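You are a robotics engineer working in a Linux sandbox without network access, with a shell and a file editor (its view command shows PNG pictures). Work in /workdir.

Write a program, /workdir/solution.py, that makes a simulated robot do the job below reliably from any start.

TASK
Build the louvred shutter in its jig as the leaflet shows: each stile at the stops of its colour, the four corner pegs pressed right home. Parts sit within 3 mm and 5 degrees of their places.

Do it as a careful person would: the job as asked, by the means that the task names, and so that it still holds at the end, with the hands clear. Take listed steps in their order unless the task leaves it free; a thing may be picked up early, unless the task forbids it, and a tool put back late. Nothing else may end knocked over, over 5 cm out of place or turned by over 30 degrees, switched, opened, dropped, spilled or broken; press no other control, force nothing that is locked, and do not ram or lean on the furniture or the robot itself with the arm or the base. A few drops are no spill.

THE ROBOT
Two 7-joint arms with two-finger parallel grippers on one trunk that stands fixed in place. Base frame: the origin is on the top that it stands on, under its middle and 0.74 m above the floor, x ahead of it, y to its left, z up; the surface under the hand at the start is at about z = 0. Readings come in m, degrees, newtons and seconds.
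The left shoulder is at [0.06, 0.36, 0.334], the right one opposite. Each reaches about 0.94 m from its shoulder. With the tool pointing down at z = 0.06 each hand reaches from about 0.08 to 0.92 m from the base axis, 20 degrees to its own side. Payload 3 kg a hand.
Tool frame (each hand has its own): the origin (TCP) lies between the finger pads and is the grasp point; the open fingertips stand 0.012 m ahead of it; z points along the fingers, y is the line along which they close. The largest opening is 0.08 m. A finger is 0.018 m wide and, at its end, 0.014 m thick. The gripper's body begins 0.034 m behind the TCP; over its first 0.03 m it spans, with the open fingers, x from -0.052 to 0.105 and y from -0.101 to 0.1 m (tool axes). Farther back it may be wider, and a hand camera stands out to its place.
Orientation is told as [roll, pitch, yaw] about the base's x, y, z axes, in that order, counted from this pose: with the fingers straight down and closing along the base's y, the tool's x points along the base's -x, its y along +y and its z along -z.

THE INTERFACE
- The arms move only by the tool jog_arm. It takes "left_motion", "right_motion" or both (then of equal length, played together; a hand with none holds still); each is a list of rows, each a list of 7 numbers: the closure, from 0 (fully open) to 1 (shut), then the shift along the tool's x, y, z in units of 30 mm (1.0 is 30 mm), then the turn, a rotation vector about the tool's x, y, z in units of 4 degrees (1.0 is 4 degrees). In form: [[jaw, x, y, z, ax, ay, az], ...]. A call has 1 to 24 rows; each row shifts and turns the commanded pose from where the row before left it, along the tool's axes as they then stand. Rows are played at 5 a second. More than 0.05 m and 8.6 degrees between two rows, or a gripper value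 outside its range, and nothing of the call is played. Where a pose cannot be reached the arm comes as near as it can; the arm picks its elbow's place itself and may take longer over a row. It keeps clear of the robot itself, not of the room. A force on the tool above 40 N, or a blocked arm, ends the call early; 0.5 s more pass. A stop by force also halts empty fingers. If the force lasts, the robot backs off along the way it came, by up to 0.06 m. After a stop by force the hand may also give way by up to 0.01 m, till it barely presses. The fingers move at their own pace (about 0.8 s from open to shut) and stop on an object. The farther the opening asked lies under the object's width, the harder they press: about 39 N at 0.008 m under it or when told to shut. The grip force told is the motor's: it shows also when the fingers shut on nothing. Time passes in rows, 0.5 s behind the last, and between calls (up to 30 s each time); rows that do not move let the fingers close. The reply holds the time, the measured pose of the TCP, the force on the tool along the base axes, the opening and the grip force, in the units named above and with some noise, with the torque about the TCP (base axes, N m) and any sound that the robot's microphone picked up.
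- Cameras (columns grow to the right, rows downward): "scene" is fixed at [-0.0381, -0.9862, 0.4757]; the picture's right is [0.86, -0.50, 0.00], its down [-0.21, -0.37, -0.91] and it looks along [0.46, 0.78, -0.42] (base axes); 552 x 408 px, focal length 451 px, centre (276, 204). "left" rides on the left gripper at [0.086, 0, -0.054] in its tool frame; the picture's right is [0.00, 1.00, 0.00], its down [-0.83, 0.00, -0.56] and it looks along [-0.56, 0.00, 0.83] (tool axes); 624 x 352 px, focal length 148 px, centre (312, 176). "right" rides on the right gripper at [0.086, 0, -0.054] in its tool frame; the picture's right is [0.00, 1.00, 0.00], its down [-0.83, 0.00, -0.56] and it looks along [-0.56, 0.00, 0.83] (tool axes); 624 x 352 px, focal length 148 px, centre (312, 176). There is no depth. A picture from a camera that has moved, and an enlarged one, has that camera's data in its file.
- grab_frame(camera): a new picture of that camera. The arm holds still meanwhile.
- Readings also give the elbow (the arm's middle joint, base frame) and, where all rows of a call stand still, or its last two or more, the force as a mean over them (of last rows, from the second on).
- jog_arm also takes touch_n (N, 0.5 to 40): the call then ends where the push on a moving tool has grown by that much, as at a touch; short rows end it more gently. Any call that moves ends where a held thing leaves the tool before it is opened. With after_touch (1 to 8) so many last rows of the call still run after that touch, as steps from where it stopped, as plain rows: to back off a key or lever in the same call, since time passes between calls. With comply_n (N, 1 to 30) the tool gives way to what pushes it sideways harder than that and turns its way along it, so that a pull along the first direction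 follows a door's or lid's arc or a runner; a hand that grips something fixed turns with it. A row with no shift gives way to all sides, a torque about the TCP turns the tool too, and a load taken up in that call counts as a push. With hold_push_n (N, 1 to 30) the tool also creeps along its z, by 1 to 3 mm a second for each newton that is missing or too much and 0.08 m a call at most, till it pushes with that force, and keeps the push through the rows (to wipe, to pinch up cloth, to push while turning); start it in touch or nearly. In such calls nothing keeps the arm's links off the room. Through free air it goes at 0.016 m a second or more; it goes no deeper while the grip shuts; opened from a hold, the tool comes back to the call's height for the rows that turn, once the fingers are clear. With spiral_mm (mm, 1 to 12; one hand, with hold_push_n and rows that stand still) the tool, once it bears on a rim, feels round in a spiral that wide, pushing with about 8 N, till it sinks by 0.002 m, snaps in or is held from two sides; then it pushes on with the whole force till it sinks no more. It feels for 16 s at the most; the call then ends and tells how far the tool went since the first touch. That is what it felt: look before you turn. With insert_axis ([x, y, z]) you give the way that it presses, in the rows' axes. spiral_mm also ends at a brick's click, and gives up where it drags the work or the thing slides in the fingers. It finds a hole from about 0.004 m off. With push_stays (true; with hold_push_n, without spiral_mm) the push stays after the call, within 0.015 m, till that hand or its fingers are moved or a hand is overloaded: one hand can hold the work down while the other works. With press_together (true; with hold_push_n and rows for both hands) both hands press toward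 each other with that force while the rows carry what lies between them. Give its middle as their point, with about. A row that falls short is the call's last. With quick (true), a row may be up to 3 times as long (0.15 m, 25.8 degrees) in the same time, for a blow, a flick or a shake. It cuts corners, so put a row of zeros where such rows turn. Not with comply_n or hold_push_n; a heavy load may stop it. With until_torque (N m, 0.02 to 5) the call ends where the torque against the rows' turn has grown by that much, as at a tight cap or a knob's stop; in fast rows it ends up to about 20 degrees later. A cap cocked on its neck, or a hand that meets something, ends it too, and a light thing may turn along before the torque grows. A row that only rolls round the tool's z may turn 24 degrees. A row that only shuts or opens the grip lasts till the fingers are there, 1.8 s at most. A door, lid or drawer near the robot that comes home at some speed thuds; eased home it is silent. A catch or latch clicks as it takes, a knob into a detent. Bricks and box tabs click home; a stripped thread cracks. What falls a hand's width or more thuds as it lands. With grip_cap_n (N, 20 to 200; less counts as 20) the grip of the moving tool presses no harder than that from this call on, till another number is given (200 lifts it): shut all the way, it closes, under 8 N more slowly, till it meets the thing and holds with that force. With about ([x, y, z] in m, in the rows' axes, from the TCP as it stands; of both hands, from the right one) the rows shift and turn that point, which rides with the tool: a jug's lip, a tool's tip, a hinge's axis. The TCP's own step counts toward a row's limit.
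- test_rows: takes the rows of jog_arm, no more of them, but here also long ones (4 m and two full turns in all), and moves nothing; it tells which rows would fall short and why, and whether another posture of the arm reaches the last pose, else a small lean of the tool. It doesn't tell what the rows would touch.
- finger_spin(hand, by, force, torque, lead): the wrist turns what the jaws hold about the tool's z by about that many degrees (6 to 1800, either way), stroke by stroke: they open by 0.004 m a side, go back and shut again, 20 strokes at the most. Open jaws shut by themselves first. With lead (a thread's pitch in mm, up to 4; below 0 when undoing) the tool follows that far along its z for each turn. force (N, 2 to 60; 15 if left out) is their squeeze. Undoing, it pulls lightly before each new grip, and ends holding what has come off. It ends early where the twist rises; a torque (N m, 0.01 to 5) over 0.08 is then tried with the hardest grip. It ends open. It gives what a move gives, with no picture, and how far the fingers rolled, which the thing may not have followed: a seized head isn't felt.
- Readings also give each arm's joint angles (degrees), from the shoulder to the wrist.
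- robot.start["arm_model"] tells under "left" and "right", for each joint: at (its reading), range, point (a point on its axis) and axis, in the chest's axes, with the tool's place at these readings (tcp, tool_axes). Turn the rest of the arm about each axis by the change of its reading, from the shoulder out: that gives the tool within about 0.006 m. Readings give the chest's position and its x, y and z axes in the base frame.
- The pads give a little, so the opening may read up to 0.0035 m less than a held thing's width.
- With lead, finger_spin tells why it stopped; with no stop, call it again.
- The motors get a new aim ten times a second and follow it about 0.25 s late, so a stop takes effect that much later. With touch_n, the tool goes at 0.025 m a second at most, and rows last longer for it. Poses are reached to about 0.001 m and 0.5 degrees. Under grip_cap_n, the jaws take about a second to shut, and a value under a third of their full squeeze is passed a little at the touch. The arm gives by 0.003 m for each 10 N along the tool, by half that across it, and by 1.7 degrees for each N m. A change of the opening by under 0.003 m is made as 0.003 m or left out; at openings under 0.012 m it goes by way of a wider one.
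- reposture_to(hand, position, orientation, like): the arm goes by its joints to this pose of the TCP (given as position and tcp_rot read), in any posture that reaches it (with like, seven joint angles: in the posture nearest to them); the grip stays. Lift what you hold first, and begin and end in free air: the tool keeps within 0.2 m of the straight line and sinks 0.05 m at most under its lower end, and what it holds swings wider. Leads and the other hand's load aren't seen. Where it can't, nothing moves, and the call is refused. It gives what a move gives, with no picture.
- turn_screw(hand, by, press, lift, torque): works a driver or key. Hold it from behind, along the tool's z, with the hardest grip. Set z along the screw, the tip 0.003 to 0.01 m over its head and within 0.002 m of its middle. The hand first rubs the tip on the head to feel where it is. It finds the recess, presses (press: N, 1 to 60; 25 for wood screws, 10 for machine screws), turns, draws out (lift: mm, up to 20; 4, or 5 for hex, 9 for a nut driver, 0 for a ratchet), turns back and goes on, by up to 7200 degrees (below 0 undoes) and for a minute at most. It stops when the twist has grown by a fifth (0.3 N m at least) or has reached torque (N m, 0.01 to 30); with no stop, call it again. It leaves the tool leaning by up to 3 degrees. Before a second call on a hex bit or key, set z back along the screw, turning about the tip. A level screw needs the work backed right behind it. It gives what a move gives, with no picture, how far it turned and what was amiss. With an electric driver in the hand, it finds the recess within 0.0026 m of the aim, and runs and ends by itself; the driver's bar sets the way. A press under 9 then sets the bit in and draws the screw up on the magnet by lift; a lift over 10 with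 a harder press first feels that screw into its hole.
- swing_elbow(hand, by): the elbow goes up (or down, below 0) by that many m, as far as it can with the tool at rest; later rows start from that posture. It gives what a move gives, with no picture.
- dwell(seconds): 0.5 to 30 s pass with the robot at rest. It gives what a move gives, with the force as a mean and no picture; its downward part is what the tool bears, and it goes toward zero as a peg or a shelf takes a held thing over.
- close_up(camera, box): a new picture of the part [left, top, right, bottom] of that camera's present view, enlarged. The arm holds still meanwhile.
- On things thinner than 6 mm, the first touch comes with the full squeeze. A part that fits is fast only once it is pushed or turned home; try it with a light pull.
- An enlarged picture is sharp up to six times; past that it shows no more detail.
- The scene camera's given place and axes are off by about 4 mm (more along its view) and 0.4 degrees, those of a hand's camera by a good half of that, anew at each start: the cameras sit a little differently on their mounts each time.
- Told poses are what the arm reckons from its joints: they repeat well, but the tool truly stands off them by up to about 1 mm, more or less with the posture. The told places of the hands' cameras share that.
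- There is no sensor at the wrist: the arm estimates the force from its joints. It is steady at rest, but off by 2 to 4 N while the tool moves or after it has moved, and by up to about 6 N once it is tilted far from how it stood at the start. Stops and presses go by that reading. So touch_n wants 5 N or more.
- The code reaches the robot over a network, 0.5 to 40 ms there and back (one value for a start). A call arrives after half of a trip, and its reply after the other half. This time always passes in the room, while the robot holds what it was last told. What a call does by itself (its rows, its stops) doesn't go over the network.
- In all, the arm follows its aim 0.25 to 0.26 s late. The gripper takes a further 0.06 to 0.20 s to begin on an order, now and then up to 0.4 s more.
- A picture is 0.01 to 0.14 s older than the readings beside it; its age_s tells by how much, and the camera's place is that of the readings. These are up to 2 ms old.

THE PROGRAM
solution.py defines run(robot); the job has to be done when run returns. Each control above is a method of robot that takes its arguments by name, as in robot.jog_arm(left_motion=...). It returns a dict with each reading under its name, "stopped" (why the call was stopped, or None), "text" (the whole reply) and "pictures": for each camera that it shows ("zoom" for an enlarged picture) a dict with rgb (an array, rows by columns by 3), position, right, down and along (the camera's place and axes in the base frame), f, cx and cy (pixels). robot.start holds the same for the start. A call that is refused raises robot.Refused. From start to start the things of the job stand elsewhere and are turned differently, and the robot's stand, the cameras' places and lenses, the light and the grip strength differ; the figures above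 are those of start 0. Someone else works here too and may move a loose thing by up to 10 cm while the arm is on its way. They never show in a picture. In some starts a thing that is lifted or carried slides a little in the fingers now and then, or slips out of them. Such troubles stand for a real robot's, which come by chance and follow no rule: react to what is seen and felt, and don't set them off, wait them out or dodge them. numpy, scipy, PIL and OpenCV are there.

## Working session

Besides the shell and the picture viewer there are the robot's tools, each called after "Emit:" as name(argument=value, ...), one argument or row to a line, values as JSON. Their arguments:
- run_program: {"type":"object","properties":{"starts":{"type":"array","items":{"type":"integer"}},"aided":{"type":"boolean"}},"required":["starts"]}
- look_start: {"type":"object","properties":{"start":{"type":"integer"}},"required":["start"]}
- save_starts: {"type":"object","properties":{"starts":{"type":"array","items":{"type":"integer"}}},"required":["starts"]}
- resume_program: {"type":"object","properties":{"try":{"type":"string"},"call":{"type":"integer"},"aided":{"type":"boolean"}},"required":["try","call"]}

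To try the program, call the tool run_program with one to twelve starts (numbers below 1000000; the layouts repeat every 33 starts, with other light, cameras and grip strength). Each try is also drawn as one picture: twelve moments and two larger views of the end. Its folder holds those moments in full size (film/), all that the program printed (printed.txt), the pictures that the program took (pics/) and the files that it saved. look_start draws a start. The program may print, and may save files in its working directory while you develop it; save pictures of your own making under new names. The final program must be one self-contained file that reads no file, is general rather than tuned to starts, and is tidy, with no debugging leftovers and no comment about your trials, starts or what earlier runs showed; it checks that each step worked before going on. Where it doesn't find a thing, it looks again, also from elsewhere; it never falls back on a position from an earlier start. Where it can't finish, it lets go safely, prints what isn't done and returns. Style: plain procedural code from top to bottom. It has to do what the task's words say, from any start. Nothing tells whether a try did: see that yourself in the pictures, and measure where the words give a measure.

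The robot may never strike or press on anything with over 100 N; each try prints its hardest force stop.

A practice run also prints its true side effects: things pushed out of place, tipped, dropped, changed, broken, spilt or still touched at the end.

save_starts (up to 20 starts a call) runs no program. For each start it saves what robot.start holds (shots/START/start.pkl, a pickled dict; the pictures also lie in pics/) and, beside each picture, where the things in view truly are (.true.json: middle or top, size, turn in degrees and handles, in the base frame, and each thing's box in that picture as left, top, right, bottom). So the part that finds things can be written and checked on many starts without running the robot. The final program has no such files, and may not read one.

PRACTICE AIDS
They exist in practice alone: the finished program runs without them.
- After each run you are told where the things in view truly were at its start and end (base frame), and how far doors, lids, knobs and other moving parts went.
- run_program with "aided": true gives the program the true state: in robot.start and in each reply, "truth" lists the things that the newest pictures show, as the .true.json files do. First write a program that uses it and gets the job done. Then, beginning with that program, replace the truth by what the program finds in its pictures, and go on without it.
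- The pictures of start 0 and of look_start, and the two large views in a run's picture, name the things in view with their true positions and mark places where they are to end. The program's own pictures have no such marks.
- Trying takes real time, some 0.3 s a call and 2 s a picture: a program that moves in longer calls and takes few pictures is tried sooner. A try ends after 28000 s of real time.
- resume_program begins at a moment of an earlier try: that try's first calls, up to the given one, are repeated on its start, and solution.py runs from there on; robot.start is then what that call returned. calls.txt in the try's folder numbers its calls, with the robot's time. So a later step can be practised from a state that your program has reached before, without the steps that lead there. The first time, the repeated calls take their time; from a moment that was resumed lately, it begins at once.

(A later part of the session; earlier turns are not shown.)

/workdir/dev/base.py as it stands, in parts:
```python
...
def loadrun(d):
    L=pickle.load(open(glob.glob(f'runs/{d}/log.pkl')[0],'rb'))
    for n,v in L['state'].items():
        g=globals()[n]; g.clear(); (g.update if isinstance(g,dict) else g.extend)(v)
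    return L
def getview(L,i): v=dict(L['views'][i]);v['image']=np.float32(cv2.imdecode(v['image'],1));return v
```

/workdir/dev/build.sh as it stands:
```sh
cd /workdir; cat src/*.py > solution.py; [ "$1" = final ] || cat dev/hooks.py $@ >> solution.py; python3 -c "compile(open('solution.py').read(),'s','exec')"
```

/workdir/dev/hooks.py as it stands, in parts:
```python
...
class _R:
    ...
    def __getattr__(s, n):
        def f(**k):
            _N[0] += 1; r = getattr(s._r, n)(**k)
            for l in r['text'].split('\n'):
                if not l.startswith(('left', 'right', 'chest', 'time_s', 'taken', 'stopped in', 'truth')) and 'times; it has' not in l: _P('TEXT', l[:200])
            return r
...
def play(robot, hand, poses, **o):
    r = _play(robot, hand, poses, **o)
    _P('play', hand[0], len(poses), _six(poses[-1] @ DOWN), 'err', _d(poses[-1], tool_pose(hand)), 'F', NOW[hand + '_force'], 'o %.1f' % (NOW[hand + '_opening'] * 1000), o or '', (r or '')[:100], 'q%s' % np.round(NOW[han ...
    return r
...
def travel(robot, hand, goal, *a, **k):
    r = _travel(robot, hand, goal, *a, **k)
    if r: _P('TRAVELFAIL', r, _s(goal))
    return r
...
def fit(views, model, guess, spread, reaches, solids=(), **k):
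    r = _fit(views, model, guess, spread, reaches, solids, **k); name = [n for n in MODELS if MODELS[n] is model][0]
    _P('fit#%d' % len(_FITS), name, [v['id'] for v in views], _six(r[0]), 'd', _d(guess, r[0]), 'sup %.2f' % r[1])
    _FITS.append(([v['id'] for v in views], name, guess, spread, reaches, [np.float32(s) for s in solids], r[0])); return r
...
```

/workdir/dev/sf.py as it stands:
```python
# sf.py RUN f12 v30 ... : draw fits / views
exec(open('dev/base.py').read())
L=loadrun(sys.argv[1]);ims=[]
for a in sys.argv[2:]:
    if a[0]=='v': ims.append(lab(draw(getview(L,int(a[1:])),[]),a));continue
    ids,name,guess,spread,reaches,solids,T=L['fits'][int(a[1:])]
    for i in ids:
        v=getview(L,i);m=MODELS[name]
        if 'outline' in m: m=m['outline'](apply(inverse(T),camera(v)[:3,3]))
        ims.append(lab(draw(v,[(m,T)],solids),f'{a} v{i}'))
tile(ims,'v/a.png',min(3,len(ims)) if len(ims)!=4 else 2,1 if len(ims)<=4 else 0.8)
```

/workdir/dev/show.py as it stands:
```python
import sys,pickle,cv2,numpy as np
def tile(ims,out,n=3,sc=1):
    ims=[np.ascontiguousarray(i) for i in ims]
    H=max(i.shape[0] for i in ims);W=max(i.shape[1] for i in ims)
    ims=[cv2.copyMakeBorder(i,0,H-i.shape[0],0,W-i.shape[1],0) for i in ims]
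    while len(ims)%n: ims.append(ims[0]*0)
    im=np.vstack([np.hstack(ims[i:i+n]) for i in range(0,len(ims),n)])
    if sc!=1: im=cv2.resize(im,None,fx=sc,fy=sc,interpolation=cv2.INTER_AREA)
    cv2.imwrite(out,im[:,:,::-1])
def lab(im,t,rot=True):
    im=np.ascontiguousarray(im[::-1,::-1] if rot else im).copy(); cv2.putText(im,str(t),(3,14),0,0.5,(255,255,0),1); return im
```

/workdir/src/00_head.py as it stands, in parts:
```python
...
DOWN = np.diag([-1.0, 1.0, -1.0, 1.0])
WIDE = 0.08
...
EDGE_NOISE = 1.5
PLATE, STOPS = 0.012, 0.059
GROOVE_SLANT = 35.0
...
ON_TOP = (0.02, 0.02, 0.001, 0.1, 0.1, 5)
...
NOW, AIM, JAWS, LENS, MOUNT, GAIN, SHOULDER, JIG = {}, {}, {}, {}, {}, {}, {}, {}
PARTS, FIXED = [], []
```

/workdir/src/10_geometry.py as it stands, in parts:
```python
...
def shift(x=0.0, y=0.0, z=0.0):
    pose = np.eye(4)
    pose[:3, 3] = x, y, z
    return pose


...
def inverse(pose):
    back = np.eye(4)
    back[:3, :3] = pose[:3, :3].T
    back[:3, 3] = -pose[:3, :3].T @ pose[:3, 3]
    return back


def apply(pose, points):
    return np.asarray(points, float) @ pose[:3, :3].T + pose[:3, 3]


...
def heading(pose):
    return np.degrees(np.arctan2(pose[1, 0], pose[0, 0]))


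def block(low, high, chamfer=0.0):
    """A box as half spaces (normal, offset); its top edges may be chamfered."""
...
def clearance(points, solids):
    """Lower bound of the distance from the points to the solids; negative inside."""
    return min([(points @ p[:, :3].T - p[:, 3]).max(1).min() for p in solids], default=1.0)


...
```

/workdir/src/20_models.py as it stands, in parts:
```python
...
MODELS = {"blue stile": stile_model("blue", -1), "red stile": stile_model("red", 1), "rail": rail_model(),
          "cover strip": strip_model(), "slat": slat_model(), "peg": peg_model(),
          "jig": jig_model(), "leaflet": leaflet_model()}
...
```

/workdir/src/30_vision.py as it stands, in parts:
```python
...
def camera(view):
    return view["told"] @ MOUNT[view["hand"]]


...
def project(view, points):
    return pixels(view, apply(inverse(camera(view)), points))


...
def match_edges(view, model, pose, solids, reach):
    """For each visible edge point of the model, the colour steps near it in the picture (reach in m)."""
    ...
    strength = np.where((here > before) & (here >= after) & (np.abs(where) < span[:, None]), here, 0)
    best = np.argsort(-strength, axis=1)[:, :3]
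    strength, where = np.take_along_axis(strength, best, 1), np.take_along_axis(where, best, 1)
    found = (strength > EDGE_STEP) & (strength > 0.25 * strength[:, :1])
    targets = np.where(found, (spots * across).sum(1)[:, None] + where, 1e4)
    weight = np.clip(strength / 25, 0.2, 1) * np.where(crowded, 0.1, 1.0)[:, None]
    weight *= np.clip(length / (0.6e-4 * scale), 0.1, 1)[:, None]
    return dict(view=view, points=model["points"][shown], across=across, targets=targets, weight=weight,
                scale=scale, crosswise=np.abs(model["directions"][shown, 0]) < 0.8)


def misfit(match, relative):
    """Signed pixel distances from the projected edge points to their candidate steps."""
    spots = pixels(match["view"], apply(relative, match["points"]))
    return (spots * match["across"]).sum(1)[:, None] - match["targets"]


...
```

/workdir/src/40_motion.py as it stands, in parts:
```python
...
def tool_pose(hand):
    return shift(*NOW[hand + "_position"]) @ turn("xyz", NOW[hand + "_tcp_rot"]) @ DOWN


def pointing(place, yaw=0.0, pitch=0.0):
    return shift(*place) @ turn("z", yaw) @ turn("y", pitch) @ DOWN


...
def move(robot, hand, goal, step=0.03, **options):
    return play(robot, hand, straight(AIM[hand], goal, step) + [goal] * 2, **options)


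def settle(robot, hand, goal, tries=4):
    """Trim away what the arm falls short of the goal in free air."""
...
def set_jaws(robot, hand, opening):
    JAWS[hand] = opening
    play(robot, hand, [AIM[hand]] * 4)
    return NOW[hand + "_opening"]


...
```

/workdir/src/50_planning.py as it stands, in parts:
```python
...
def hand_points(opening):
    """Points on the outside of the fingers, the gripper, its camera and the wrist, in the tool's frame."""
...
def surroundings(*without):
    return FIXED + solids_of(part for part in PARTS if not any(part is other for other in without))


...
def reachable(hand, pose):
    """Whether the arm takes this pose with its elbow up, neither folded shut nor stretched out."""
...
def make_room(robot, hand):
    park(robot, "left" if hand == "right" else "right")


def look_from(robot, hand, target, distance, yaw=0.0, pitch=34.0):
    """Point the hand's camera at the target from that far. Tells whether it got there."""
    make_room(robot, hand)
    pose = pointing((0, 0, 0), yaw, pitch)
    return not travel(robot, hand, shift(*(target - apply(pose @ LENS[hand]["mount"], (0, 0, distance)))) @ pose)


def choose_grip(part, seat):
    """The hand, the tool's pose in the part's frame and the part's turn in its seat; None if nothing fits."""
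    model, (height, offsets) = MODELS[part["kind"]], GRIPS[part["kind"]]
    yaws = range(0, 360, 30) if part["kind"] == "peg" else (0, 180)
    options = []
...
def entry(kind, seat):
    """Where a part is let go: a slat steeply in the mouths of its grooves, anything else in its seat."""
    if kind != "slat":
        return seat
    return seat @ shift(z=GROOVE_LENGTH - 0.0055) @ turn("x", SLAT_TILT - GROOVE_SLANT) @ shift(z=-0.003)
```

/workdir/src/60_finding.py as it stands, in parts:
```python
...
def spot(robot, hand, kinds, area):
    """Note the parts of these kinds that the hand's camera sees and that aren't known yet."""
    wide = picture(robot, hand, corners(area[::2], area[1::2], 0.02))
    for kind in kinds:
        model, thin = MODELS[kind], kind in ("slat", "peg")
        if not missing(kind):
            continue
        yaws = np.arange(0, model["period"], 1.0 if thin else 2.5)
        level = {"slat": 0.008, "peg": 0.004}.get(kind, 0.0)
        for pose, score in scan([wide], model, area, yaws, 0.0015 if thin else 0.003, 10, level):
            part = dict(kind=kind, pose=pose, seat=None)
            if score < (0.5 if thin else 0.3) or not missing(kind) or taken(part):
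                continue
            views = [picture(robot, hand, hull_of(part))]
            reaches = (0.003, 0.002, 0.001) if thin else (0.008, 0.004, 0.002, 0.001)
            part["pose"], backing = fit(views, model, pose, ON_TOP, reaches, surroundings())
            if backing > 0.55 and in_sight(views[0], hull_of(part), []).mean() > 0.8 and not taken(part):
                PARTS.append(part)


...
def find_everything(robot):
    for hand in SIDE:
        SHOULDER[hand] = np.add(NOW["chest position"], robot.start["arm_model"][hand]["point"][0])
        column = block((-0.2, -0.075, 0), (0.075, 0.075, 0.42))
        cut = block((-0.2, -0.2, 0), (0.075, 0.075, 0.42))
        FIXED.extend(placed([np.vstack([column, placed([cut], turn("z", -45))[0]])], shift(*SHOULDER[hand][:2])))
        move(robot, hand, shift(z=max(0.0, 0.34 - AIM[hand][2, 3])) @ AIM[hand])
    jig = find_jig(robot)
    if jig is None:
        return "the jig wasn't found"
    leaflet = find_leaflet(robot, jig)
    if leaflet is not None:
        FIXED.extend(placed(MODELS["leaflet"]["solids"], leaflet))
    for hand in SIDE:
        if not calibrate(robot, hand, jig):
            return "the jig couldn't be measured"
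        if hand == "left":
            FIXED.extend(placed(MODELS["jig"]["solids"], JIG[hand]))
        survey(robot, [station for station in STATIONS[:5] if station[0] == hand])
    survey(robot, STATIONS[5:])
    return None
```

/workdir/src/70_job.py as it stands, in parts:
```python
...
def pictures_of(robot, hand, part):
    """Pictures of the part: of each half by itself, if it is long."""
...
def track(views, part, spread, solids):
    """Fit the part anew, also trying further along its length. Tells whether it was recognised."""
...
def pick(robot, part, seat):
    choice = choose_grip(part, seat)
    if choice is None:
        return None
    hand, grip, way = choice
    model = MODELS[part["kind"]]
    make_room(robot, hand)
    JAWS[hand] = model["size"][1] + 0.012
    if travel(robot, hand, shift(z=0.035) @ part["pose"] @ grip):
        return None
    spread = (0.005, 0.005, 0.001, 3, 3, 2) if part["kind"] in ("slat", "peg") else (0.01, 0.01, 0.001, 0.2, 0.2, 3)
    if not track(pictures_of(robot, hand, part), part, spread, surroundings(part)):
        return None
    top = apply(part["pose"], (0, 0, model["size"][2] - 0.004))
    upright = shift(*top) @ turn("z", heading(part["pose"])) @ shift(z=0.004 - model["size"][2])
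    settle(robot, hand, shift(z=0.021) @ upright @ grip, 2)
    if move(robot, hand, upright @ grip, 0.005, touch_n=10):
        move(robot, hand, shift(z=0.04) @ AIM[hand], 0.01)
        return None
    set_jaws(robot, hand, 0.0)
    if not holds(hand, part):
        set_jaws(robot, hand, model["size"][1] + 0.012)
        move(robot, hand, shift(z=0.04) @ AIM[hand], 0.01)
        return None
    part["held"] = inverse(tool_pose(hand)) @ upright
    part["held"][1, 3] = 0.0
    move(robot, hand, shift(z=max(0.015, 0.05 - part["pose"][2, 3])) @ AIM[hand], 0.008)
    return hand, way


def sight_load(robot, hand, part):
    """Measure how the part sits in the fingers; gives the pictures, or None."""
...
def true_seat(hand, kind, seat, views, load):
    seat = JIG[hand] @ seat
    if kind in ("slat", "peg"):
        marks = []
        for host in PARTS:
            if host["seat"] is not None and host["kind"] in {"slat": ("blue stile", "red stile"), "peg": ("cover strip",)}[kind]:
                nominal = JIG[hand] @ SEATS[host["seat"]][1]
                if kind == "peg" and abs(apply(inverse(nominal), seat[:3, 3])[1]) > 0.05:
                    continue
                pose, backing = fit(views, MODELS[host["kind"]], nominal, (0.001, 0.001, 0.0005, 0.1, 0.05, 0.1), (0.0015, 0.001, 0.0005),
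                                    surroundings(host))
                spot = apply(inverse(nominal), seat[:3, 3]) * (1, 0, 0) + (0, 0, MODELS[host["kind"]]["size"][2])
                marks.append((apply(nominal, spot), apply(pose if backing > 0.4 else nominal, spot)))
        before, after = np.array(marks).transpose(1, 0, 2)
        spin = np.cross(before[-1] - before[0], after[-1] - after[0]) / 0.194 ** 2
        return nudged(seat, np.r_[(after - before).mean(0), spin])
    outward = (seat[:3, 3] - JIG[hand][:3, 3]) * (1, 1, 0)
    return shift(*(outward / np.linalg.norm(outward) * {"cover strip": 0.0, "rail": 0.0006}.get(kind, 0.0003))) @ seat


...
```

View /workdir/v/a.png

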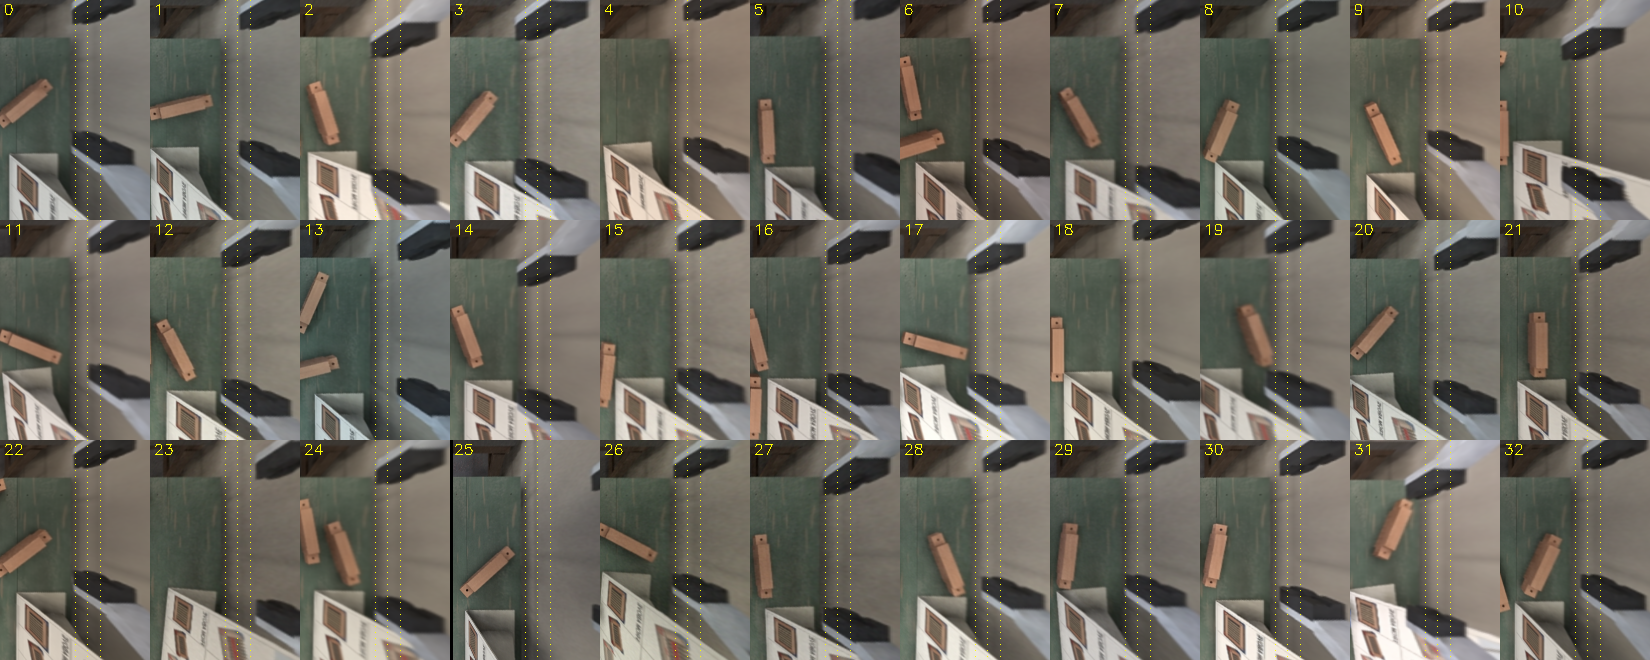

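```bash
cd /workdir; python3 dev/sf.py 008_start0 f39 f46 f37 f43 f61
```

```text
(no output)
```

View /workdir/v/a.png

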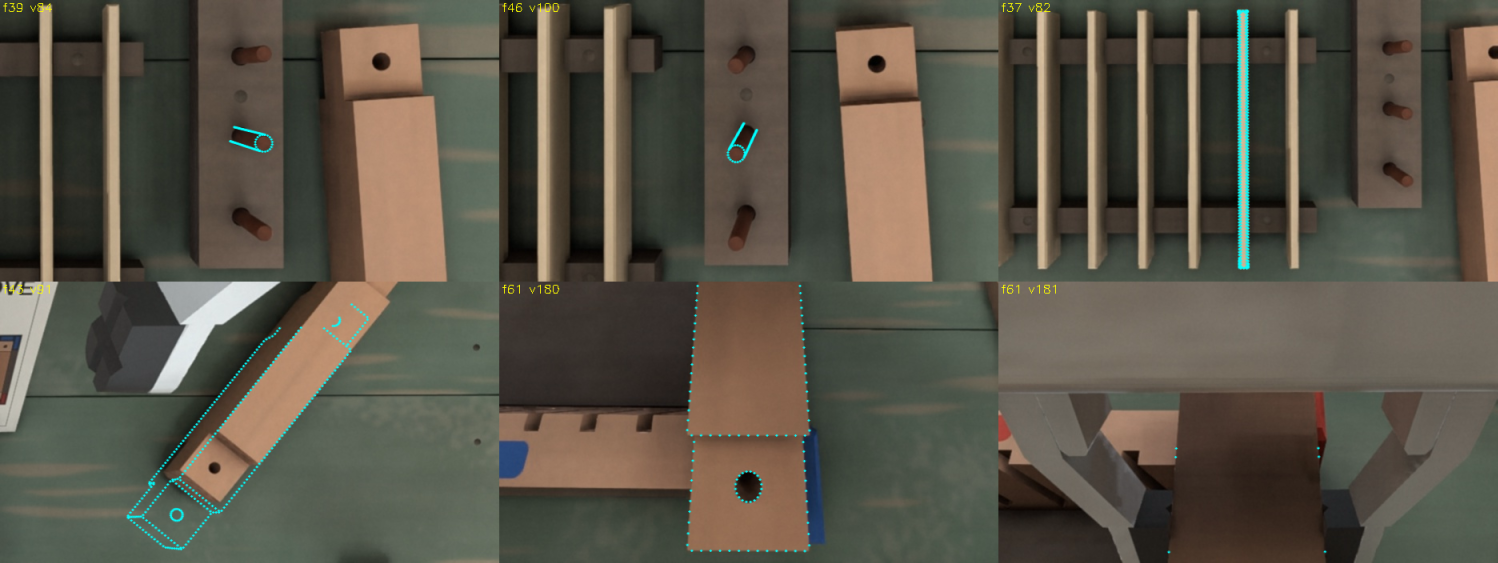

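```bash
cd /workdir && cat > dev/t2.py <<'E'
exec(open('dev/base.py').read())
L=loadrun('008_start0');ims=[]
for f in (39,40,41,42,46,47,48):
    ids,name,guess,spread,reaches,solids,T=L['fits'][f];v=getview(L,ids[0])
    c=project(v,apply(T,[(0,0,0.045)]))[0].astype(int)
    ims.append(cv2.resize(v['image'][max(0,c[1]-40):c[1]+40,c[0]-40:c[0]+40].clip(0,170)*1.5,None,fx=4,fy=4,interpolation=cv2.INTER_CUBIC).astype(np.uint8))
    m=match_edges(v,MODELS['peg'],T,[],0.001);e=misfit(m,inverse(camera(v))@T)
    print(f,m['crosswise'].sum(),len(e),np.round(e[np.arange(len(e)),np.abs(e).argmin(1)].clip(-9,9)[::2],1))
tile(ims,'v/a.png',4)
E
python3 dev/t2.py
```

```text
39 86 94 [ 0.8 -2.3 -2.4 -2.2  0.3  0.   0.1 -0.1 -0.2  0.1 -9.   1.7  0.1 -1.4 -2.  -0.2 -0.1 -2.  -1.3 -0.1  0.2  0.2  0.3  0.2  0.2  0.2  0.1  0.  -0.1 -9.  -0.8  0.4  1.4
  2.   2.   1.9  1.6  0.5 -0.2 -0.3 -0.4 -0.2 -0.1 -0.1 -0.1 -0.1  0.1]
40 86 94 [ 0.1  0.2 -2.2 -2.4 -2.   0.7 -1.1 -0.1 -0.   0.1 -9.  -9.   0.7 -1.1 -1.7  0.5  0.3  0.6  1.  -0.8 -0.1  0.2  0.1  0.1  0.2  0.1  0.2  0.2 -0.  -9.  -1.9  0.1  1.1
  1.9  2.1 -0.7 -0.9  0.7 -0.2 -0.2 -0.2 -0.2 -0.2 -0.1 -0.2 -0.1  0. ]
41 86 94 [-2.6 -9.  -9.   0.9 -0.4 -0.3  0.3 -0.4  0.3 -0.   0.3 -9.   1.2 -0.5 -1.6 -2.2 -2.2 -1.8 -0.8  0.1  0.2  0.3  0.3  0.4  0.3  0.3  0.3  0.3  0.1 -9.  -9.  -0.6  1.1
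  1.8 -0.8  1.9  1.3  0.1 -0.4 -0.3 -0.2 -0.2 -0.2 -0.2 -0.3 -0.3 -0.1]
42 86 94 [ 0.1 -2.  -2.1 -1.9  1.6 -0.1 -0.4  0.1 -0.1  0.  -9.   0.7 -0.5 -1.4  0.9 -0.5  0.7  1.  -1.4 -0.1  0.2  0.2  0.2  0.3  0.2  0.2  0.1 -0.1 -0.1 -2.3 -0.7  0.9  1.5
 -0.9  2.   2.   1.6  0.6 -0.1 -0.1 -0.  -0.  -0.1 -0.1 -0.1 -0.1  0. ]
46 86 94 [-9.   0.2  0.1  0.7 -0.4 -0.5 -0.7  0.4 -9.  -9.  -9.   2.   0.4 -1.  -1.7 -2.  -2.1 -2.  -1.7 -0.7  0.   0.   0.1  0.2  0.2  0.3  0.3  0.1  0.1 -9.  -1.3  0.4  1.5
  2.   2.   2.   1.7  1.  -0.1 -0.5 -0.4 -0.3 -0.4 -0.4 -0.4 -0.3 -0.2]
47 86 94 [ 1.7  0.  -0.1 -0.  -0.4 -0.2  0.3  1.2 -2.  -2.  -0.3 -1.2 -1.8 -2.1 -0.1  0.1  0.  -0.1 -2.1 -1.9 -1.5  0.   0.2  0.2  0.3  0.2 -0.1 -0.2 -0.3  0.8  1.3  1.8  2.
  2.2  0.3  2.1  1.9  1.6  1.1  0.1 -0.3 -0.4 -0.4 -0.3 -0.3 -0.1  0.1]
48 86 94 [ 0.1 -0.1 -0.2 -0.  -0.3 -1.1  1.6 -2.  -2.   1.2 -1.6  0.9 -2.1  0.   0.1  0.1  0.1  0.1  0.1  0.1 -2.1  1.   0.9 -1.1 -0.6  1.9  1.6  1.2  1.2  1.4 -1.2 -1.  -0.8
 -0.6 -0.3 -0.3 -0.6 -0.8 -1.  -1.1  1.   0.6  0.1  0.1  0.1  0.1  0.2]
```

View /workdir/v/a.png

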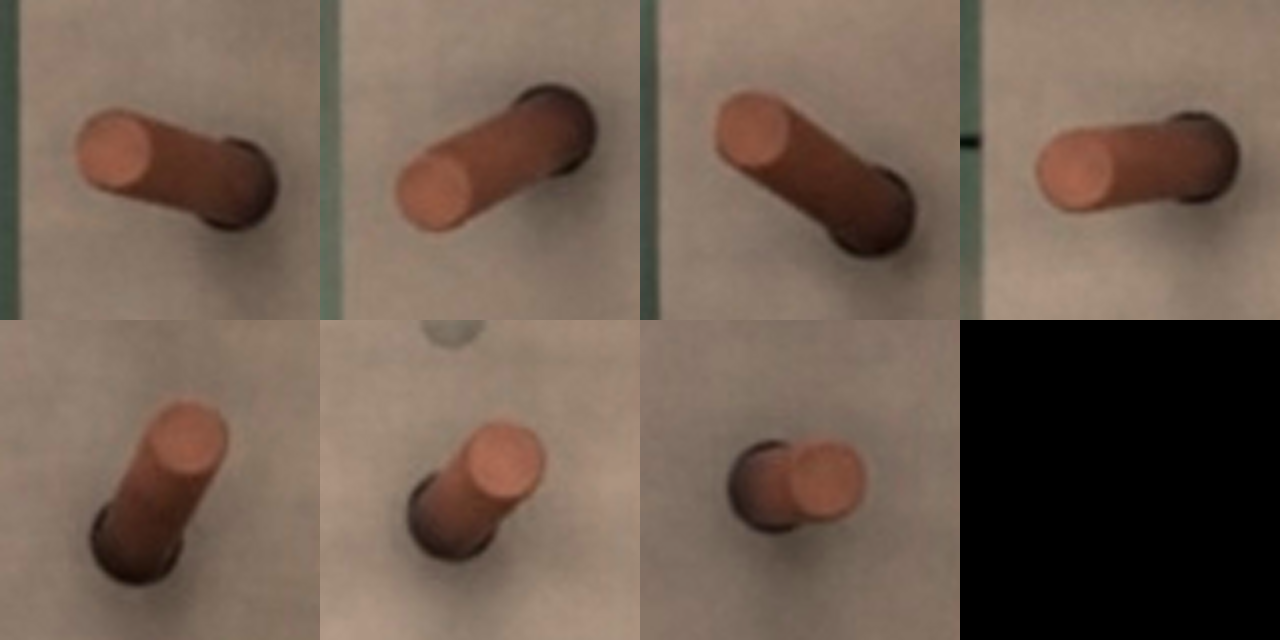

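```bash
cd /workdir && cat > dev/ed.py <<'E'
import glob
def rep(a,b,cnt=1):
    fs=[f for f in glob.glob('/workdir/src/*.py')+['/workdir/dev/hooks.py'] if a in open(f).read()]
    n=sum(open(f).read().count(a) for f in fs)
    assert n==cnt,(n,a)
    for f in fs:
        s=open(f).read();open(f,'w').write(s.replace(a,b))
def fn(name,new):
    import re
    for f in sorted(glob.glob('/workdir/src/*.py')):
        s=open(f).read();m=re.search(r'^def %s\(.*?(?=^\S|\Z)'%name,s.replace('\ndef %s('%name,'\ndef %s('%name),re.S|re.M) if ('def %s('%name) in s else None
        if m:
            i=m.start();m2=re.search(r'^\S',s[i+3:].split('\n',1)[1],re.M)
            j=len(s) if not m2 else i+3+len(s[i+3:].split('\n',1)[0])+1+m2.start()
            open(f,'w').write(s[:i]+(new.strip('\n')+'\n\n\n' if new.strip() else '')+s[j:]);return
    raise KeyError(name)
E
python3 - <<'E'
exec(open('dev/ed.py').read())
rep("PLATE, STOPS = 0.012, 0.059","PLATE, STOPS, HOLDERS = 0.012, 0.059, 0.021\nBENCH_DEPTH = 0.79")
rep('''        move(robot, hand, shift(z=max(0.0, 0.34 - AIM[hand][2, 3])) @ AIM[hand])
''','''        move(robot, hand, shift(z=max(0.0, 0.34 - AIM[hand][2, 3])) @ AIM[hand])
    FIXED.append(block((BENCH_DEPTH, -2, 0), (2, 2, 2)))
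''')
fn('look_from','''
def look_from(robot, hand, target, distance, yaw=0.0, pitch=34.0):
    """Point the hand's camera at the target from that far, at about that pitch. Tells whether it got there."""
    make_room(robot, hand)
    for lean in np.arange(pitch, -12, -6):
        pose = pointing((0, 0, 0), yaw, lean)
        pose = shift(*(target - apply(pose @ LENS[hand]["mount"], (0, 0, distance)))) @ pose
        if clearance(apply(pose, hand_points(WIDE)), surroundings()) > 0.025 and reachable(hand, pose):
            return not travel(robot, hand, pose)
    return False
''')
rep('''crosswise=np.abs(model["directions"][shown, 0]) < 0.8)''','''crosswise=np.abs(model["directions"][shown, 2 if "outline" in model else 0]) < 0.8)''')
rep('''            part["pose"], backing = fit(views, model, pose, ON_TOP, reaches, surroundings())''','''            part["pose"], backing = fit(views, model, pose, ON_TOP, reaches, screens(part))''')
fn('taken','''
def screens(part):
    """What may hide the part: the things round it, and the holder in which a slat or peg stands."""
    holder = [block((-1, -1, 0), (1, 1, HOLDERS))] if part["kind"] in ("slat", "peg") else []
    return surroundings(part) + holder


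def taken(part):
    """Whether a known thing already fills the part's place."""
    length, _, height = MODELS[part["kind"]]["size"]
    core = [(x * length, 0, z) for x in (-0.3, -0.1, 0.1, 0.3) for z in (0.001, height * 0.7)]
    return clearance(apply(part["pose"], core), surroundings()) < 0
''')
rep('''track(pictures_of(robot, hand, part), part, spread, surroundings(part))''','''track(pictures_of(robot, hand, part), part, spread, screens(part))''')
rep('''{"cover strip": 0.0, "rail": 0.0006}.get(kind, 0.0003)''','''{"cover strip": 0.0, "rail": 0.0004}.get(kind, 0.0002)''')
fn('place','''
def lower(robot, hand, part, goal, depth, enough):
    """Feed the part along the goal's z, feeling round where it catches. Tells whether it came within enough."""
    tool = goal @ shift(z=depth) @ inverse(part["held"])
    last = 1.0
    for _ in range(6):
        move(robot, hand, tool, 0.003, touch_n=10)
        short = (inverse(goal) @ tool_pose(hand) @ part["held"])[2, 3]
        if short < enough or short > last - 0.0007:
            break
        last = short
        circle = [(0.0018 * np.cos(a), 0.0018 * np.sin(a)) for a in np.arange(9) * np.pi / 4] + [(0, 0)]
        play(robot, hand, [goal @ shift(x, y, short - 0.0015) @ inverse(part["held"]) for x, y in circle])
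    return short < enough


def place(robot, hand, part, seat, way):
    kind, model = part["kind"], MODELS[part["kind"]]
    goal = entry(kind, JIG[hand] @ seat) @ way
    run_in = {"slat": 0.014, "peg": 0.049, "cover strip": 0.016, "rail": 0.041}.get(kind, 0.051)
    if travel(robot, hand, goal @ shift(z=run_in + 0.015) @ inverse(part["held"]), part):
        return False
    for attempt in range(3):
        views = sight_load(robot, hand, part)
        if views is None:
            return False
        goal = entry(kind, true_seat(hand, kind, seat, views, part)) @ way
        settle(robot, hand, goal @ shift(z=run_in) @ inverse(part["held"]))
        if lower(robot, hand, part, goal, *{"slat": (0.0, 0.002), "peg": (0.002, 0.012)}.get(kind, (-0.001, 0.0015))):
            break
        move(robot, hand, goal @ shift(z=run_in + 0.005) @ inverse(part["held"]), 0.008)
    else:
        return False
    if "stile" in kind:
        move(robot, hand, shift(*(0.0018 * np.sign(seat[0, 3]) * JIG[hand][:3, 0])) @ AIM[hand])
    set_jaws(robot, hand, max(0.013, model["size"][1] + 0.007))
    move(robot, hand, shift(*(0.04 * goal[:3, 2])) @ AIM[hand], 0.008)
    part["pose"] = JIG[hand] @ seat @ way
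    if kind == "peg":
        top = apply(goal, (0, 0, 0.06))
        JAWS[hand] = 0.0
        settle(robot, hand, pointing(top + (0, 0, 0.03), heading(AIM[hand] @ DOWN)))
        move(robot, hand, shift(z=-0.03) @ AIM[hand], 0.002, touch_n=30)
        move(robot, hand, shift(z=0.04) @ AIM[hand], 0.008)
        set_jaws(robot, hand, 0.03)
    track(pictures_of(robot, hand, part), part, (0.003, 0.003, 0.005, 2, 2, 2), surroundings(part))
    return True
''')
rep("'taken', 'stopped in', 'truth'","'taken', 'stopped in', 'truth', 'hardest press', 'stops so far'")
E
sh dev/build.sh
```

```text
(no output)
```

Emit:
run_program(
  starts=[0],
)

```text
start 0: the program ran to its end; ended at 347 s after 229 calls; force stops 0; side effects: none; picture: runs/009_start0/film.png
truly, at the start (base frame, m): front shutter stile middle [0.34, 0.339, 0.018], turned 2.0 degrees; cover strip middle [0.372, 0.414, 0.005], turned -3.0 degrees; shutter rail middle [0.575, -0.397, 0.023], turned 51.0 degrees; back shutter stile middle [0.318, 0.262, 0.018], turned 0.0 degrees; cover strip middle [0.403, 0.502, 0.005], turned 5.0 degrees; shutter rail middle [0.251, -0.56, 0.023], turned 94.0 degrees; louvre slat middle [0.29, -0.213, 0.023], turned -90.0 degrees; louvre slat middle [0.29, -0.247, 0.023], turned -90.0 degrees; louvre slat middle [0.29, -0.281, 0.023], turned -90.0 degrees; louvre slat middle [0.29, -0.315, 0.023], turned -90.0 degrees; louvre slat middle [0.29, -0.349, 0.023], turned -90.0 degrees; louvre slat middle [0.29, -0.383, 0.023], turned -90.0 degrees; louvre slat middle [0.29, -0.417, 0.023], turned -90.0 degrees; corner peg middle [0.267, -0.485, 0.034], turned -90.0 degrees; corner peg middle [0.309, -0.485, 0.034], turned -90.0 degrees;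 corner peg middle [0.351, -0.485, 0.034], turned -90.0 degrees
truly, at the end (base frame, m): front shutter stile middle [0.238, 0.031, 0.03], turned -90.0 degrees; cover strip middle [0.372, 0.414, 0.005], turned -3.0 degrees; shutter rail middle [0.335, 0.18, 0.035], turned -90.0 degrees; back shutter stile middle [0.432, 0.03, 0.03], turned -90.0 degrees; cover strip middle [0.403, 0.502, 0.005], turned 5.0 degrees; shutter rail middle [0.335, -0.12, 0.035], turned 90.0 degrees; louvre slat middle [0.335, 0.132, 0.032], turned -90.0 degrees; louvre slat middle [0.334, 0.1, 0.032], turned -90.0 degrees; louvre slat middle [0.289, -0.281, 0.023], turned -90.0 degrees; louvre slat middle [0.29, -0.315, 0.023], turned -90.0 degrees; louvre slat middle [0.29, -0.349, 0.023], turned -90.0 degrees; louvre slat middle [0.29, -0.383, 0.023], turned -90.0 degrees; louvre slat middle [0.29, -0.417, 0.023], turned -90.0 degrees; corner peg middle [0.267, -0.485, 0.034], turned -90.0 degrees; corner peg middle [0.309, -0.485, 0.034], turned -90.0 degrees; corner peg middle [0.351, -0.485, 0.034], turned -90.0 degrees
failed slat
```

```bash
cd /workdir && sed -i "s/(r or '')\[:100\]/(r or '').replace('the force on the tool changed by as much as was asked','TOUCH').split(';')[0][:90]/" dev/hooks.py; awk '/>pick  rail/{p=1} p' runs/009_start0/out.txt | cut -c1-170 | grep -v -E "play . 3 |>choose" | head -70
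```

```text
129 175s  >pick  rail[575.6 -396.2 0.4 -0.0 0.0 140.9] [0.0 150.0 12.0 0.0 0.0 0.0]
129 175s   <choose_grip <right,[0.0 0.0 40.0 0.0 0.0 180.0],[0.0 0.0 0.0 0.0 0.0 0.0]>
130 180s   play l 21 [420.0 520.0 320.0 0.0 15.0 0.0] err (2.1 -0.6 1.8 0.4 0.1 -0.2) F [1.1, -1.5, -1.3] o 42.7   q[  7 -19 -26 136 -14  76 -12]
131 183s   play r 13 [575.5 -396.2 75.4 0.0 -0.0 -39.1] err (0.1 -0.4 -0.2 0.1 0.1 0.3) F [-0.3, 2.3, 1.6] o 52.1   
133 183s   fit#35 rail [132, 133] [575.5 -396.4 0.1 0.0 0.1 140.9] d (-0.1 -0.2 -0.3 -0.0 -0.0 -0.0) sup 0.80
134 185s   play r 6 [575.4 -396.3 61.1 0.0 0.0 -39.1] err (-0.1 -0.2 -0.1 0.1 0.1 -0.2) F [1.5, 0.2, 0.5] o 52.1   
135 187s   play r 9 [575.4 -396.3 40.1 0.0 0.0 -39.1] err (-0.4 -0.1 0.4 0.1 0.2 -0.2) F [-0.3, 0.9, -0.1] o 52.1 {'touch_n': 10}  
136 189s   play r 4 [575.4 -396.3 40.1 0.0 0.0 -39.1] err (-0.5 -0.1 0.5 0.1 0.1 -0.2) F [-0.5, 0.5, 0.1] o 39.8   
137 192s   play r 11 [575.4 -396.3 90.0 0.0 0.0 -39.1] err (0.2 -0.3 -0.5 0.1 0.1 -0.2) F [-0.5, 0.7, -3.3] o 39.8   
137 192s  <pick <right,[0.0 0.0 0.0 0.0 0.0 0.0]>
137 192s  >place  right rail[575.5 -396.4 0.1 0.0 0.1 140.9] [0.0 150.0 12.0 0.0 0.0 0.0] [0.0 0.0 0.0 0.0 0.0 0.0]
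140 210s   play r 64 [335.1 180.6 109.3 -0.1 0.2 179.9] err (1.1 0.0 -0.9 0.0 -0.2 -0.1) F [1.1, 0.6, -3.9] o 39.8   q[  42   30   21  114  -18   38 -105]
142 210s   fit#36 rail [141, 142] [336.3 180.8 68.2 0.2 -0.3 0.0] d (0.3 0.2 0.3 0.1 0.0 0.0) sup 0.74
143 212s   play r 6 [334.8 180.9 94.0 0.0 0.2 179.9] err (1.1 -0.1 -0.9 0.1 -0.2 0.0) F [-0.1, -1.0, -1.3] o 39.8   
148 221s   play r 18 [334.9 181.0 52.0 0.0 0.2 179.9] err (0.2 -0.4 0.9 0.1 -0.0 0.0) F [0.6, 0.5, 0.4] o 39.8 {'touch_n': 10}  
149 222s   play r 4 [334.9 181.0 52.0 0.0 0.2 179.9] err (0.5 -0.5 -0.3 0.1 -0.0 0.0) F [0.2, 1.2, 1.3] o 46.8   
150 225s   play r 9 [334.8 180.9 92.0 0.0 0.2 179.9] err (0.3 -0.4 -0.5 0.1 -0.0 0.0) F [0.0, 2.1, 0.0] o 46.8   
152 225s   fit#37 rail [151, 152] [335.2 180.8 12.7 0.1 0.1 0.1] d (0.4 0.1 -0.1 0.0 0.1 0.0) sup 0.79
152 225s  <place True
152 225s  >pick  rail[251.6 -559.6 -0.3 -0.0 0.0 3.8] [0.0 -150.0 12.0 0.0 0.0 0.0]
152 225s   <choose_grip <right,[0.0 0.0 41.2 0.0 18.0 0.0],[0.0 0.0 0.0 0.0 0.0 0.0]>
154 234s   play r 40 [251.6 -559.6 76.0 -0.0 18.0 3.8] err (-2.8 -0.2 1.0 -0.1 0.1 -0.3) F [-1.1, 0.3, -0.8] o 51.8   q[-15  -2 -30 168 -31  30 -19]
156 234s   fit#38 rail [155, 156] [251.5 -559.8 -0.1 -0.0 -0.0 3.9] d (-0.1 -0.2 0.2 0.0 -0.0 0.0) sup 1.00
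157 236s   play r 6 [251.5 -559.7 62.2 0.0 18.0 3.9] err (-2.5 -0.2 1.1 -0.1 0.1 -0.2) F [-1.5, 1.6, 1.3] o 51.8   
159 239s   play r 9 [251.5 -559.7 41.2 0.0 18.0 3.9] err (-0.5 0.3 0.5 -0.1 0.1 -0.2) F [-1.5, 0.6, 0.7] o 51.8 {'touch_n': 10}  
160 241s   play r 4 [251.5 -559.7 41.2 0.0 18.0 3.9] err (-0.4 0.2 0.5 -0.1 -0.0 -0.2) F [-0.7, 1.5, 1.5] o 40.1   
161 244s   play r 11 [251.5 -559.7 91.2 0.0 18.0 3.9] err (0.0 0.5 -0.1 -0.1 0.1 -0.2) F [-1.6, -0.3, -2.4] o 40.1   
161 244s  <pick <right,[0.0 0.0 0.0 0.0 0.0 0.0]>
161 244s  >place  right rail[251.5 -559.8 -0.1 -0.0 -0.0 3.9] [0.0 -150.0 12.0 0.0 0.0 0.0] [0.0 0.0 0.0 0.0 0.0 0.0]
163 252s   play r 30 [334.9 -119.4 110.1 0.0 17.9 -0.1] err (0.7 -0.1 -0.4 -0.3 -0.2 -0.1) F [-0.7, 2.0, -1.6] o 40.1   q[ 29   3   9 153  16  40  25]
165 252s   fit#39 rail [164, 165] [336.2 -119.3 67.8 -0.1 -0.2 0.0] d (0.0 0.4 -0.1 0.0 0.1 0.0) sup 1.00
166 255s   play r 6 [334.9 -120.1 95.2 -0.0 17.9 -0.2] err (-0.6 0.0 0.0 -0.2 -0.2 -0.1) F [-0.2, 1.9, -1.8] o 40.1   
171 264s   play r 18 [334.9 -120.0 53.2 -0.0 17.9 -0.2] err (-0.6 0.1 0.9 0.0 0.3 0.0) F [-1.7, 1.7, -1.6] o 40.1 {'touch_n': 10} stopped in row 18 (right hand): the forc
172 265s   play r 4 [334.3 -119.9 54.1 -0.0 18.2 -0.1] err (0.0 0.0 -0.3 0.0 0.0 0.0) F [-1.2, 0.8, 0.5] o 47.0   
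173 267s   play r 9 [334.3 -120.0 94.1 -0.0 18.2 -0.1] err (-0.1 0.3 -0.4 0.0 0.0 -0.1) F [-1.4, 0.0, -1.4] o 47.0   
175 267s   fit#40 rail [174, 175] [335.2 -119.5 12.3 0.3 -0.3 0.1] d (-0.2 -0.2 -0.0 0.2 -0.3 -0.0) sup 1.00
175 267s  <place True
175 267s  >pick  slat[290.2 -212.5 8.5 -0.0 0.0 0.1] [0.0 110.7 20.1 35.0 0.0 0.0]
175 267s   <choose_grip <right,[0.0 0.0 32.8 0.0 12.0 0.0],[0.0 0.0 0.0 0.0 0.0 0.0]>
176 269s   play r 7 [290.2 -212.5 76.3 -0.0 12.0 0.1] err (-0.1 0.9 -0.0 -0.1 -0.2 -0.3) F [1.7, 1.1, 0.0] o 18.0   
178 269s   fit#41 slat [177, 178] [290.3 -212.5 9.9 -0.1 0.1 0.1] d (0.1 -0.0 1.4 -0.1 0.1 -0.0) sup 0.91
179 271s   play r 6 [290.3 -212.5 63.7 -0.0 12.0 0.1] err (-0.2 0.5 -0.2 -0.1 -0.1 -0.2) F [0.3, 1.4, -0.5] o 18.0   
182 276s   play r 9 [290.3 -212.5 42.7 -0.0 12.0 0.1] err (1.0 -0.3 0.7 0.1 0.1 -0.0) F [-0.4, 2.7, 2.0] o 18.0 {'touch_n': 10}  
183 278s   play r 4 [290.3 -212.5 42.7 -0.0 12.0 0.1] err (1.0 -0.3 0.7 0.1 0.1 -0.0) F [-0.4, 2.6, 2.0] o 5.0   
184 280s   play r 10 [290.3 -212.5 82.8 -0.0 12.0 0.1] err (0.4 -0.2 0.6 0.1 0.1 -0.0) F [-1.4, 2.1, -1.3] o 5.0   
184 280s  <pick <right,[0.0 0.0 0.0 0.0 0.0 0.0]>
184 280s  >place  right slat[290.3 -212.5 9.9 -0.1 0.1 0.1] [0.0 110.7 20.1 35.0 0.0 0.0] [0.0 0.0 0.0 0.0 0.0 0.0]
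185 285s   play r 22 [335.9 104.2 98.7 21.6 11.2 4.5] err (1.6 -0.6 0.4 -0.0 -0.0 -0.2) F [-1.3, 0.3, 0.3] o 5.0   q[ 38  22  20 133  43  22  14]
187 285s   fit#42 slat [186, 187] [336.2 115.9 68.2 21.1 0.0 0.1] d (-0.4 0.2 0.3 0.0 0.1 0.2) sup 1.00
187 285s   fit#43 blue stile [186, 187] [432.3 31.2 12.7 0.0 0.1 -89.9] d (0.2 0.3 0.0 -0.0 0.0 -0.0) sup 0.00
187 285s   fit#44 red stile [186, 187] [237.4 31.1 12.3 0.1 0.1 -89.9] d (-0.7 0.6 -0.1 -0.0 -0.0 -0.0) sup 0.83
188 287s   play r 6 [335.6 109.7 84.3 21.6 11.1 4.2] err (1.0 -0.4 1.0 -0.0 0.2 0.1) F [-0.9, -0.6, 0.2] o 5.0   
191 292s   play r 9 [335.7 114.8 71.3 21.6 11.1 4.2] err (-0.1 -0.6 1.0 0.1 0.1 0.1) F [-2.9, -1.8, 2.3] o 5.0 {'touch_n': 10}  
192 294s   play r 4 [335.7 114.8 71.3 21.6 11.1 4.2] err (-0.1 -0.6 1.0 0.1 0.1 0.1) F [-1.4, 1.2, 0.3] o 13.0   
193 296s   play r 9 [335.6 100.4 108.6 21.6 11.1 4.2] err (0.0 0.4 -0.4 -0.2 -0.3 0.2) F [-0.9, 1.6, -1.0] o 13.0   
195 296s   fit#45 slat [194, 195] [335.0 140.5 22.5 35.2 -0.1 0.0] d (0.1 -0.9 1.7 0.1 -0.0 -0.1) sup 0.83
195 296s  <place True
195 296s  >pick  slat[290.4 -246.5 8.4 -0.0 0.0 0.3] [0.0 78.7 20.1 35.0 0.0 0.0]
195 296s   <choose_grip <right,[0.0 0.0 33.2 0.0 18.0 0.0],[0.0 0.0 0.0 0.0 0.0 0.0]>
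196 300s   play r 15 [290.5 -246.5 76.6 -0.0 18.0 0.3] err (-0.2 0.2 -0.6 0.1 -0.3 -0.2) F [-0.9, 0.6, 0.2] o 18.0   q[ 23  -3   2 170  15  30  10]
198 300s   fit#46 slat [197, 198] [290.2 -246.4 9.9 -0.1 0.2 0.1] d (-0.3 0.0 1.5 -0.1 0.2 -0.2) sup 0.97
199 301s   play r 6 [290.3 -246.4 64.1 0.0 18.0 0.1] err (0.5 0.2 -0.6 0.1 -0.3 -0.0) F [0.2, 1.2, -1.2] o 18.0   
202 306s   play r 9 [290.3 -246.4 43.1 0.0 18.0 0.1] err (-0.2 0.4 0.0 -0.0 0.4 -0.1) F [-0.1, 0.6, 0.1] o 18.0 {'touch_n': 10}  
203 308s   play r 4 [290.3 -246.4 43.1 0.0 18.0 0.1] err (-0.2 0.3 0.0 -0.0 0.4 -0.1) F [-0.1, 0.8, 0.3] o 5.0   
204 310s   play r 10 [290.3 -246.4 83.2 0.0 18.0 0.1] err (-0.1 0.2 -0.1 -0.1 0.4 -0.1) F [-3.4, 1.7, 0.1] o 5.0   
204 310s  <pick <right,[0.0 0.0 0.0 0.0 0.0 0.0]>
204 310s  >place  right slat[290.2 -246.4 9.9 -0.1 0.2 0.1] [0.0 78.7 20.1 35.0 0.0 0.0] [0.0 0.0 0.0 0.0 0.0 0.0]
205 316s   play r 23 [334.8 72.4 98.4 22.1 17.1 6.8] err (-0.1 0.6 -0.1 -0.3 0.2 0.3) F [-2.4, 0.2, -0.1] o 5.0   q[ 40  19  14 134  47  32   7]
207 316s   fit#47 slat [206, 207] [335.1 84.6 67.7 20.8 0.1 0.5] d (0.4 -0.2 0.5 0.0 -0.1 0.1) sup 0.99
207 316s   fit#48 blue stile [206, 207] [432.3 31.2 12.7 0.1 0.1 -89.9] d (0.2 0.3 0.0 -0.0 0.0 0.0) sup 0.00
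```

```bash
cd /workdir && tail -22 runs/009_start0/out.txt | cut -c1-230; python3 dev/sf.py 009_start0 f41 f42 f45
```

```text
214 326s   play r 4 [334.0 82.9 72.3 22.2 17.2 6.7] err (0.0 0.0 0.0 0.0 0.0 0.0) F [-2.3, 0.6, -0.2] o 13.0   
215 328s   play r 9 [334.0 68.5 109.6 22.2 17.2 6.7] err (0.0 -0.1 -0.2 0.0 -0.1 0.0) F [-0.6, 1.9, 1.4] o 13.0   
217 328s   fit#50 slat [216, 217] [336.5 109.0 22.3 35.2 -0.4 -0.0] d (1.5 -0.4 1.5 0.1 -0.3 -0.1) sup 0.86
217 328s  <place True
217 328s  >pick  slat[290.4 -280.5 8.3 -0.0 0.0 0.1] [0.0 46.7 20.1 35.0 0.0 0.0]
217 328s   >choose_grip slat[290.4 -280.5 8.3 -0.0 0.0 0.1] [0.0 46.7 20.1 35.0 0.0 0.0]
217 328s   <choose_grip <right,[0.0 0.0 33.5 0.0 22.0 0.0],[0.0 0.0 0.0 0.0 0.0 0.0]>
218 332s   play r 15 [290.4 -280.5 76.8 -0.0 22.0 0.1] err (-0.1 0.5 -0.1 0.1 -0.2 -0.1) F [-2.4, 1.3, 1.6] o 18.0   q[ 21  -3  -5 169  10  35   7]
220 332s   fit#51 slat [219, 220] [290.3 -280.7 9.6 -0.3 0.5 0.1] d (-0.1 -0.2 1.3 -0.3 0.5 -0.0) sup 1.00
221 333s   play r 6 [290.5 -280.5 64.1 -0.0 22.0 0.1] err (0.6 -0.1 0.5 0.1 -0.2 -0.1) F [-1.0, 0.6, 1.5] o 18.0   
222 334s   play r 3 [290.5 -280.5 64.1 -0.0 22.0 0.1] err (-0.3 0.5 -0.3 -0.3 0.1 -0.1) F [-0.6, 1.6, 0.3] o 18.0   
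223 336s   play r 3 [290.5 -280.5 64.1 -0.0 22.0 0.1] err (0.0 -0.5 0.2 0.1 -0.2 -0.2) F [-0.7, 1.0, 0.9] o 18.0   
224 338s   play r 9 [290.5 -280.5 43.1 -0.0 22.0 0.1] err (0.0 -0.3 -0.2 0.1 -0.2 -0.1) F [-1.1, -0.1, 1.5] o 18.0 {'touch_n': 10}  
225 340s   play r 4 [290.5 -280.5 43.1 -0.0 22.0 0.1] err (0.0 -0.3 -0.2 0.1 -0.2 -0.1) F [-1.1, -0.2, 1.5] o 5.0   
226 341s   play r 10 [290.5 -280.5 83.5 -0.0 22.0 0.1] err (0.0 -0.6 -6.5 0.1 -0.2 -0.2) F [-2.4, 0.8, -0.6] o 0.0  stopped in row 7 (right hand): the held thing left the tool; the commanded pose is now the measured  
226 341s  <pick <right,[0.0 0.0 0.0 0.0 0.0 0.0]>
226 341s  >place  right slat[290.3 -280.7 9.6 -0.3 0.5 0.1] [0.0 46.7 20.1 35.0 0.0 0.0] [0.0 0.0 0.0 0.0 0.0 0.0]
227 347s   play r 24 [335.0 40.3 98.4 22.7 20.2 8.3] err (0.3 -0.2 0.8 0.0 0.2 0.0) F [-3.4, 1.9, 1.5] o 0.0   q[ 37  17  13 137  49  36   3]
229 347s  <place False
229 347s  JIG left [335.2 30.0 0.2 0.1 -0.0 -0.1] [-0.3 -1.2 0.9 -0.1 -0.1 0.4]
229 347s  JIG right [335.1 30.7 0.5 0.1 -0.1 0.1] [-0.6 1.7 1.1 0.0 0.3 -0.0]
229 347s  END cpu 40
```

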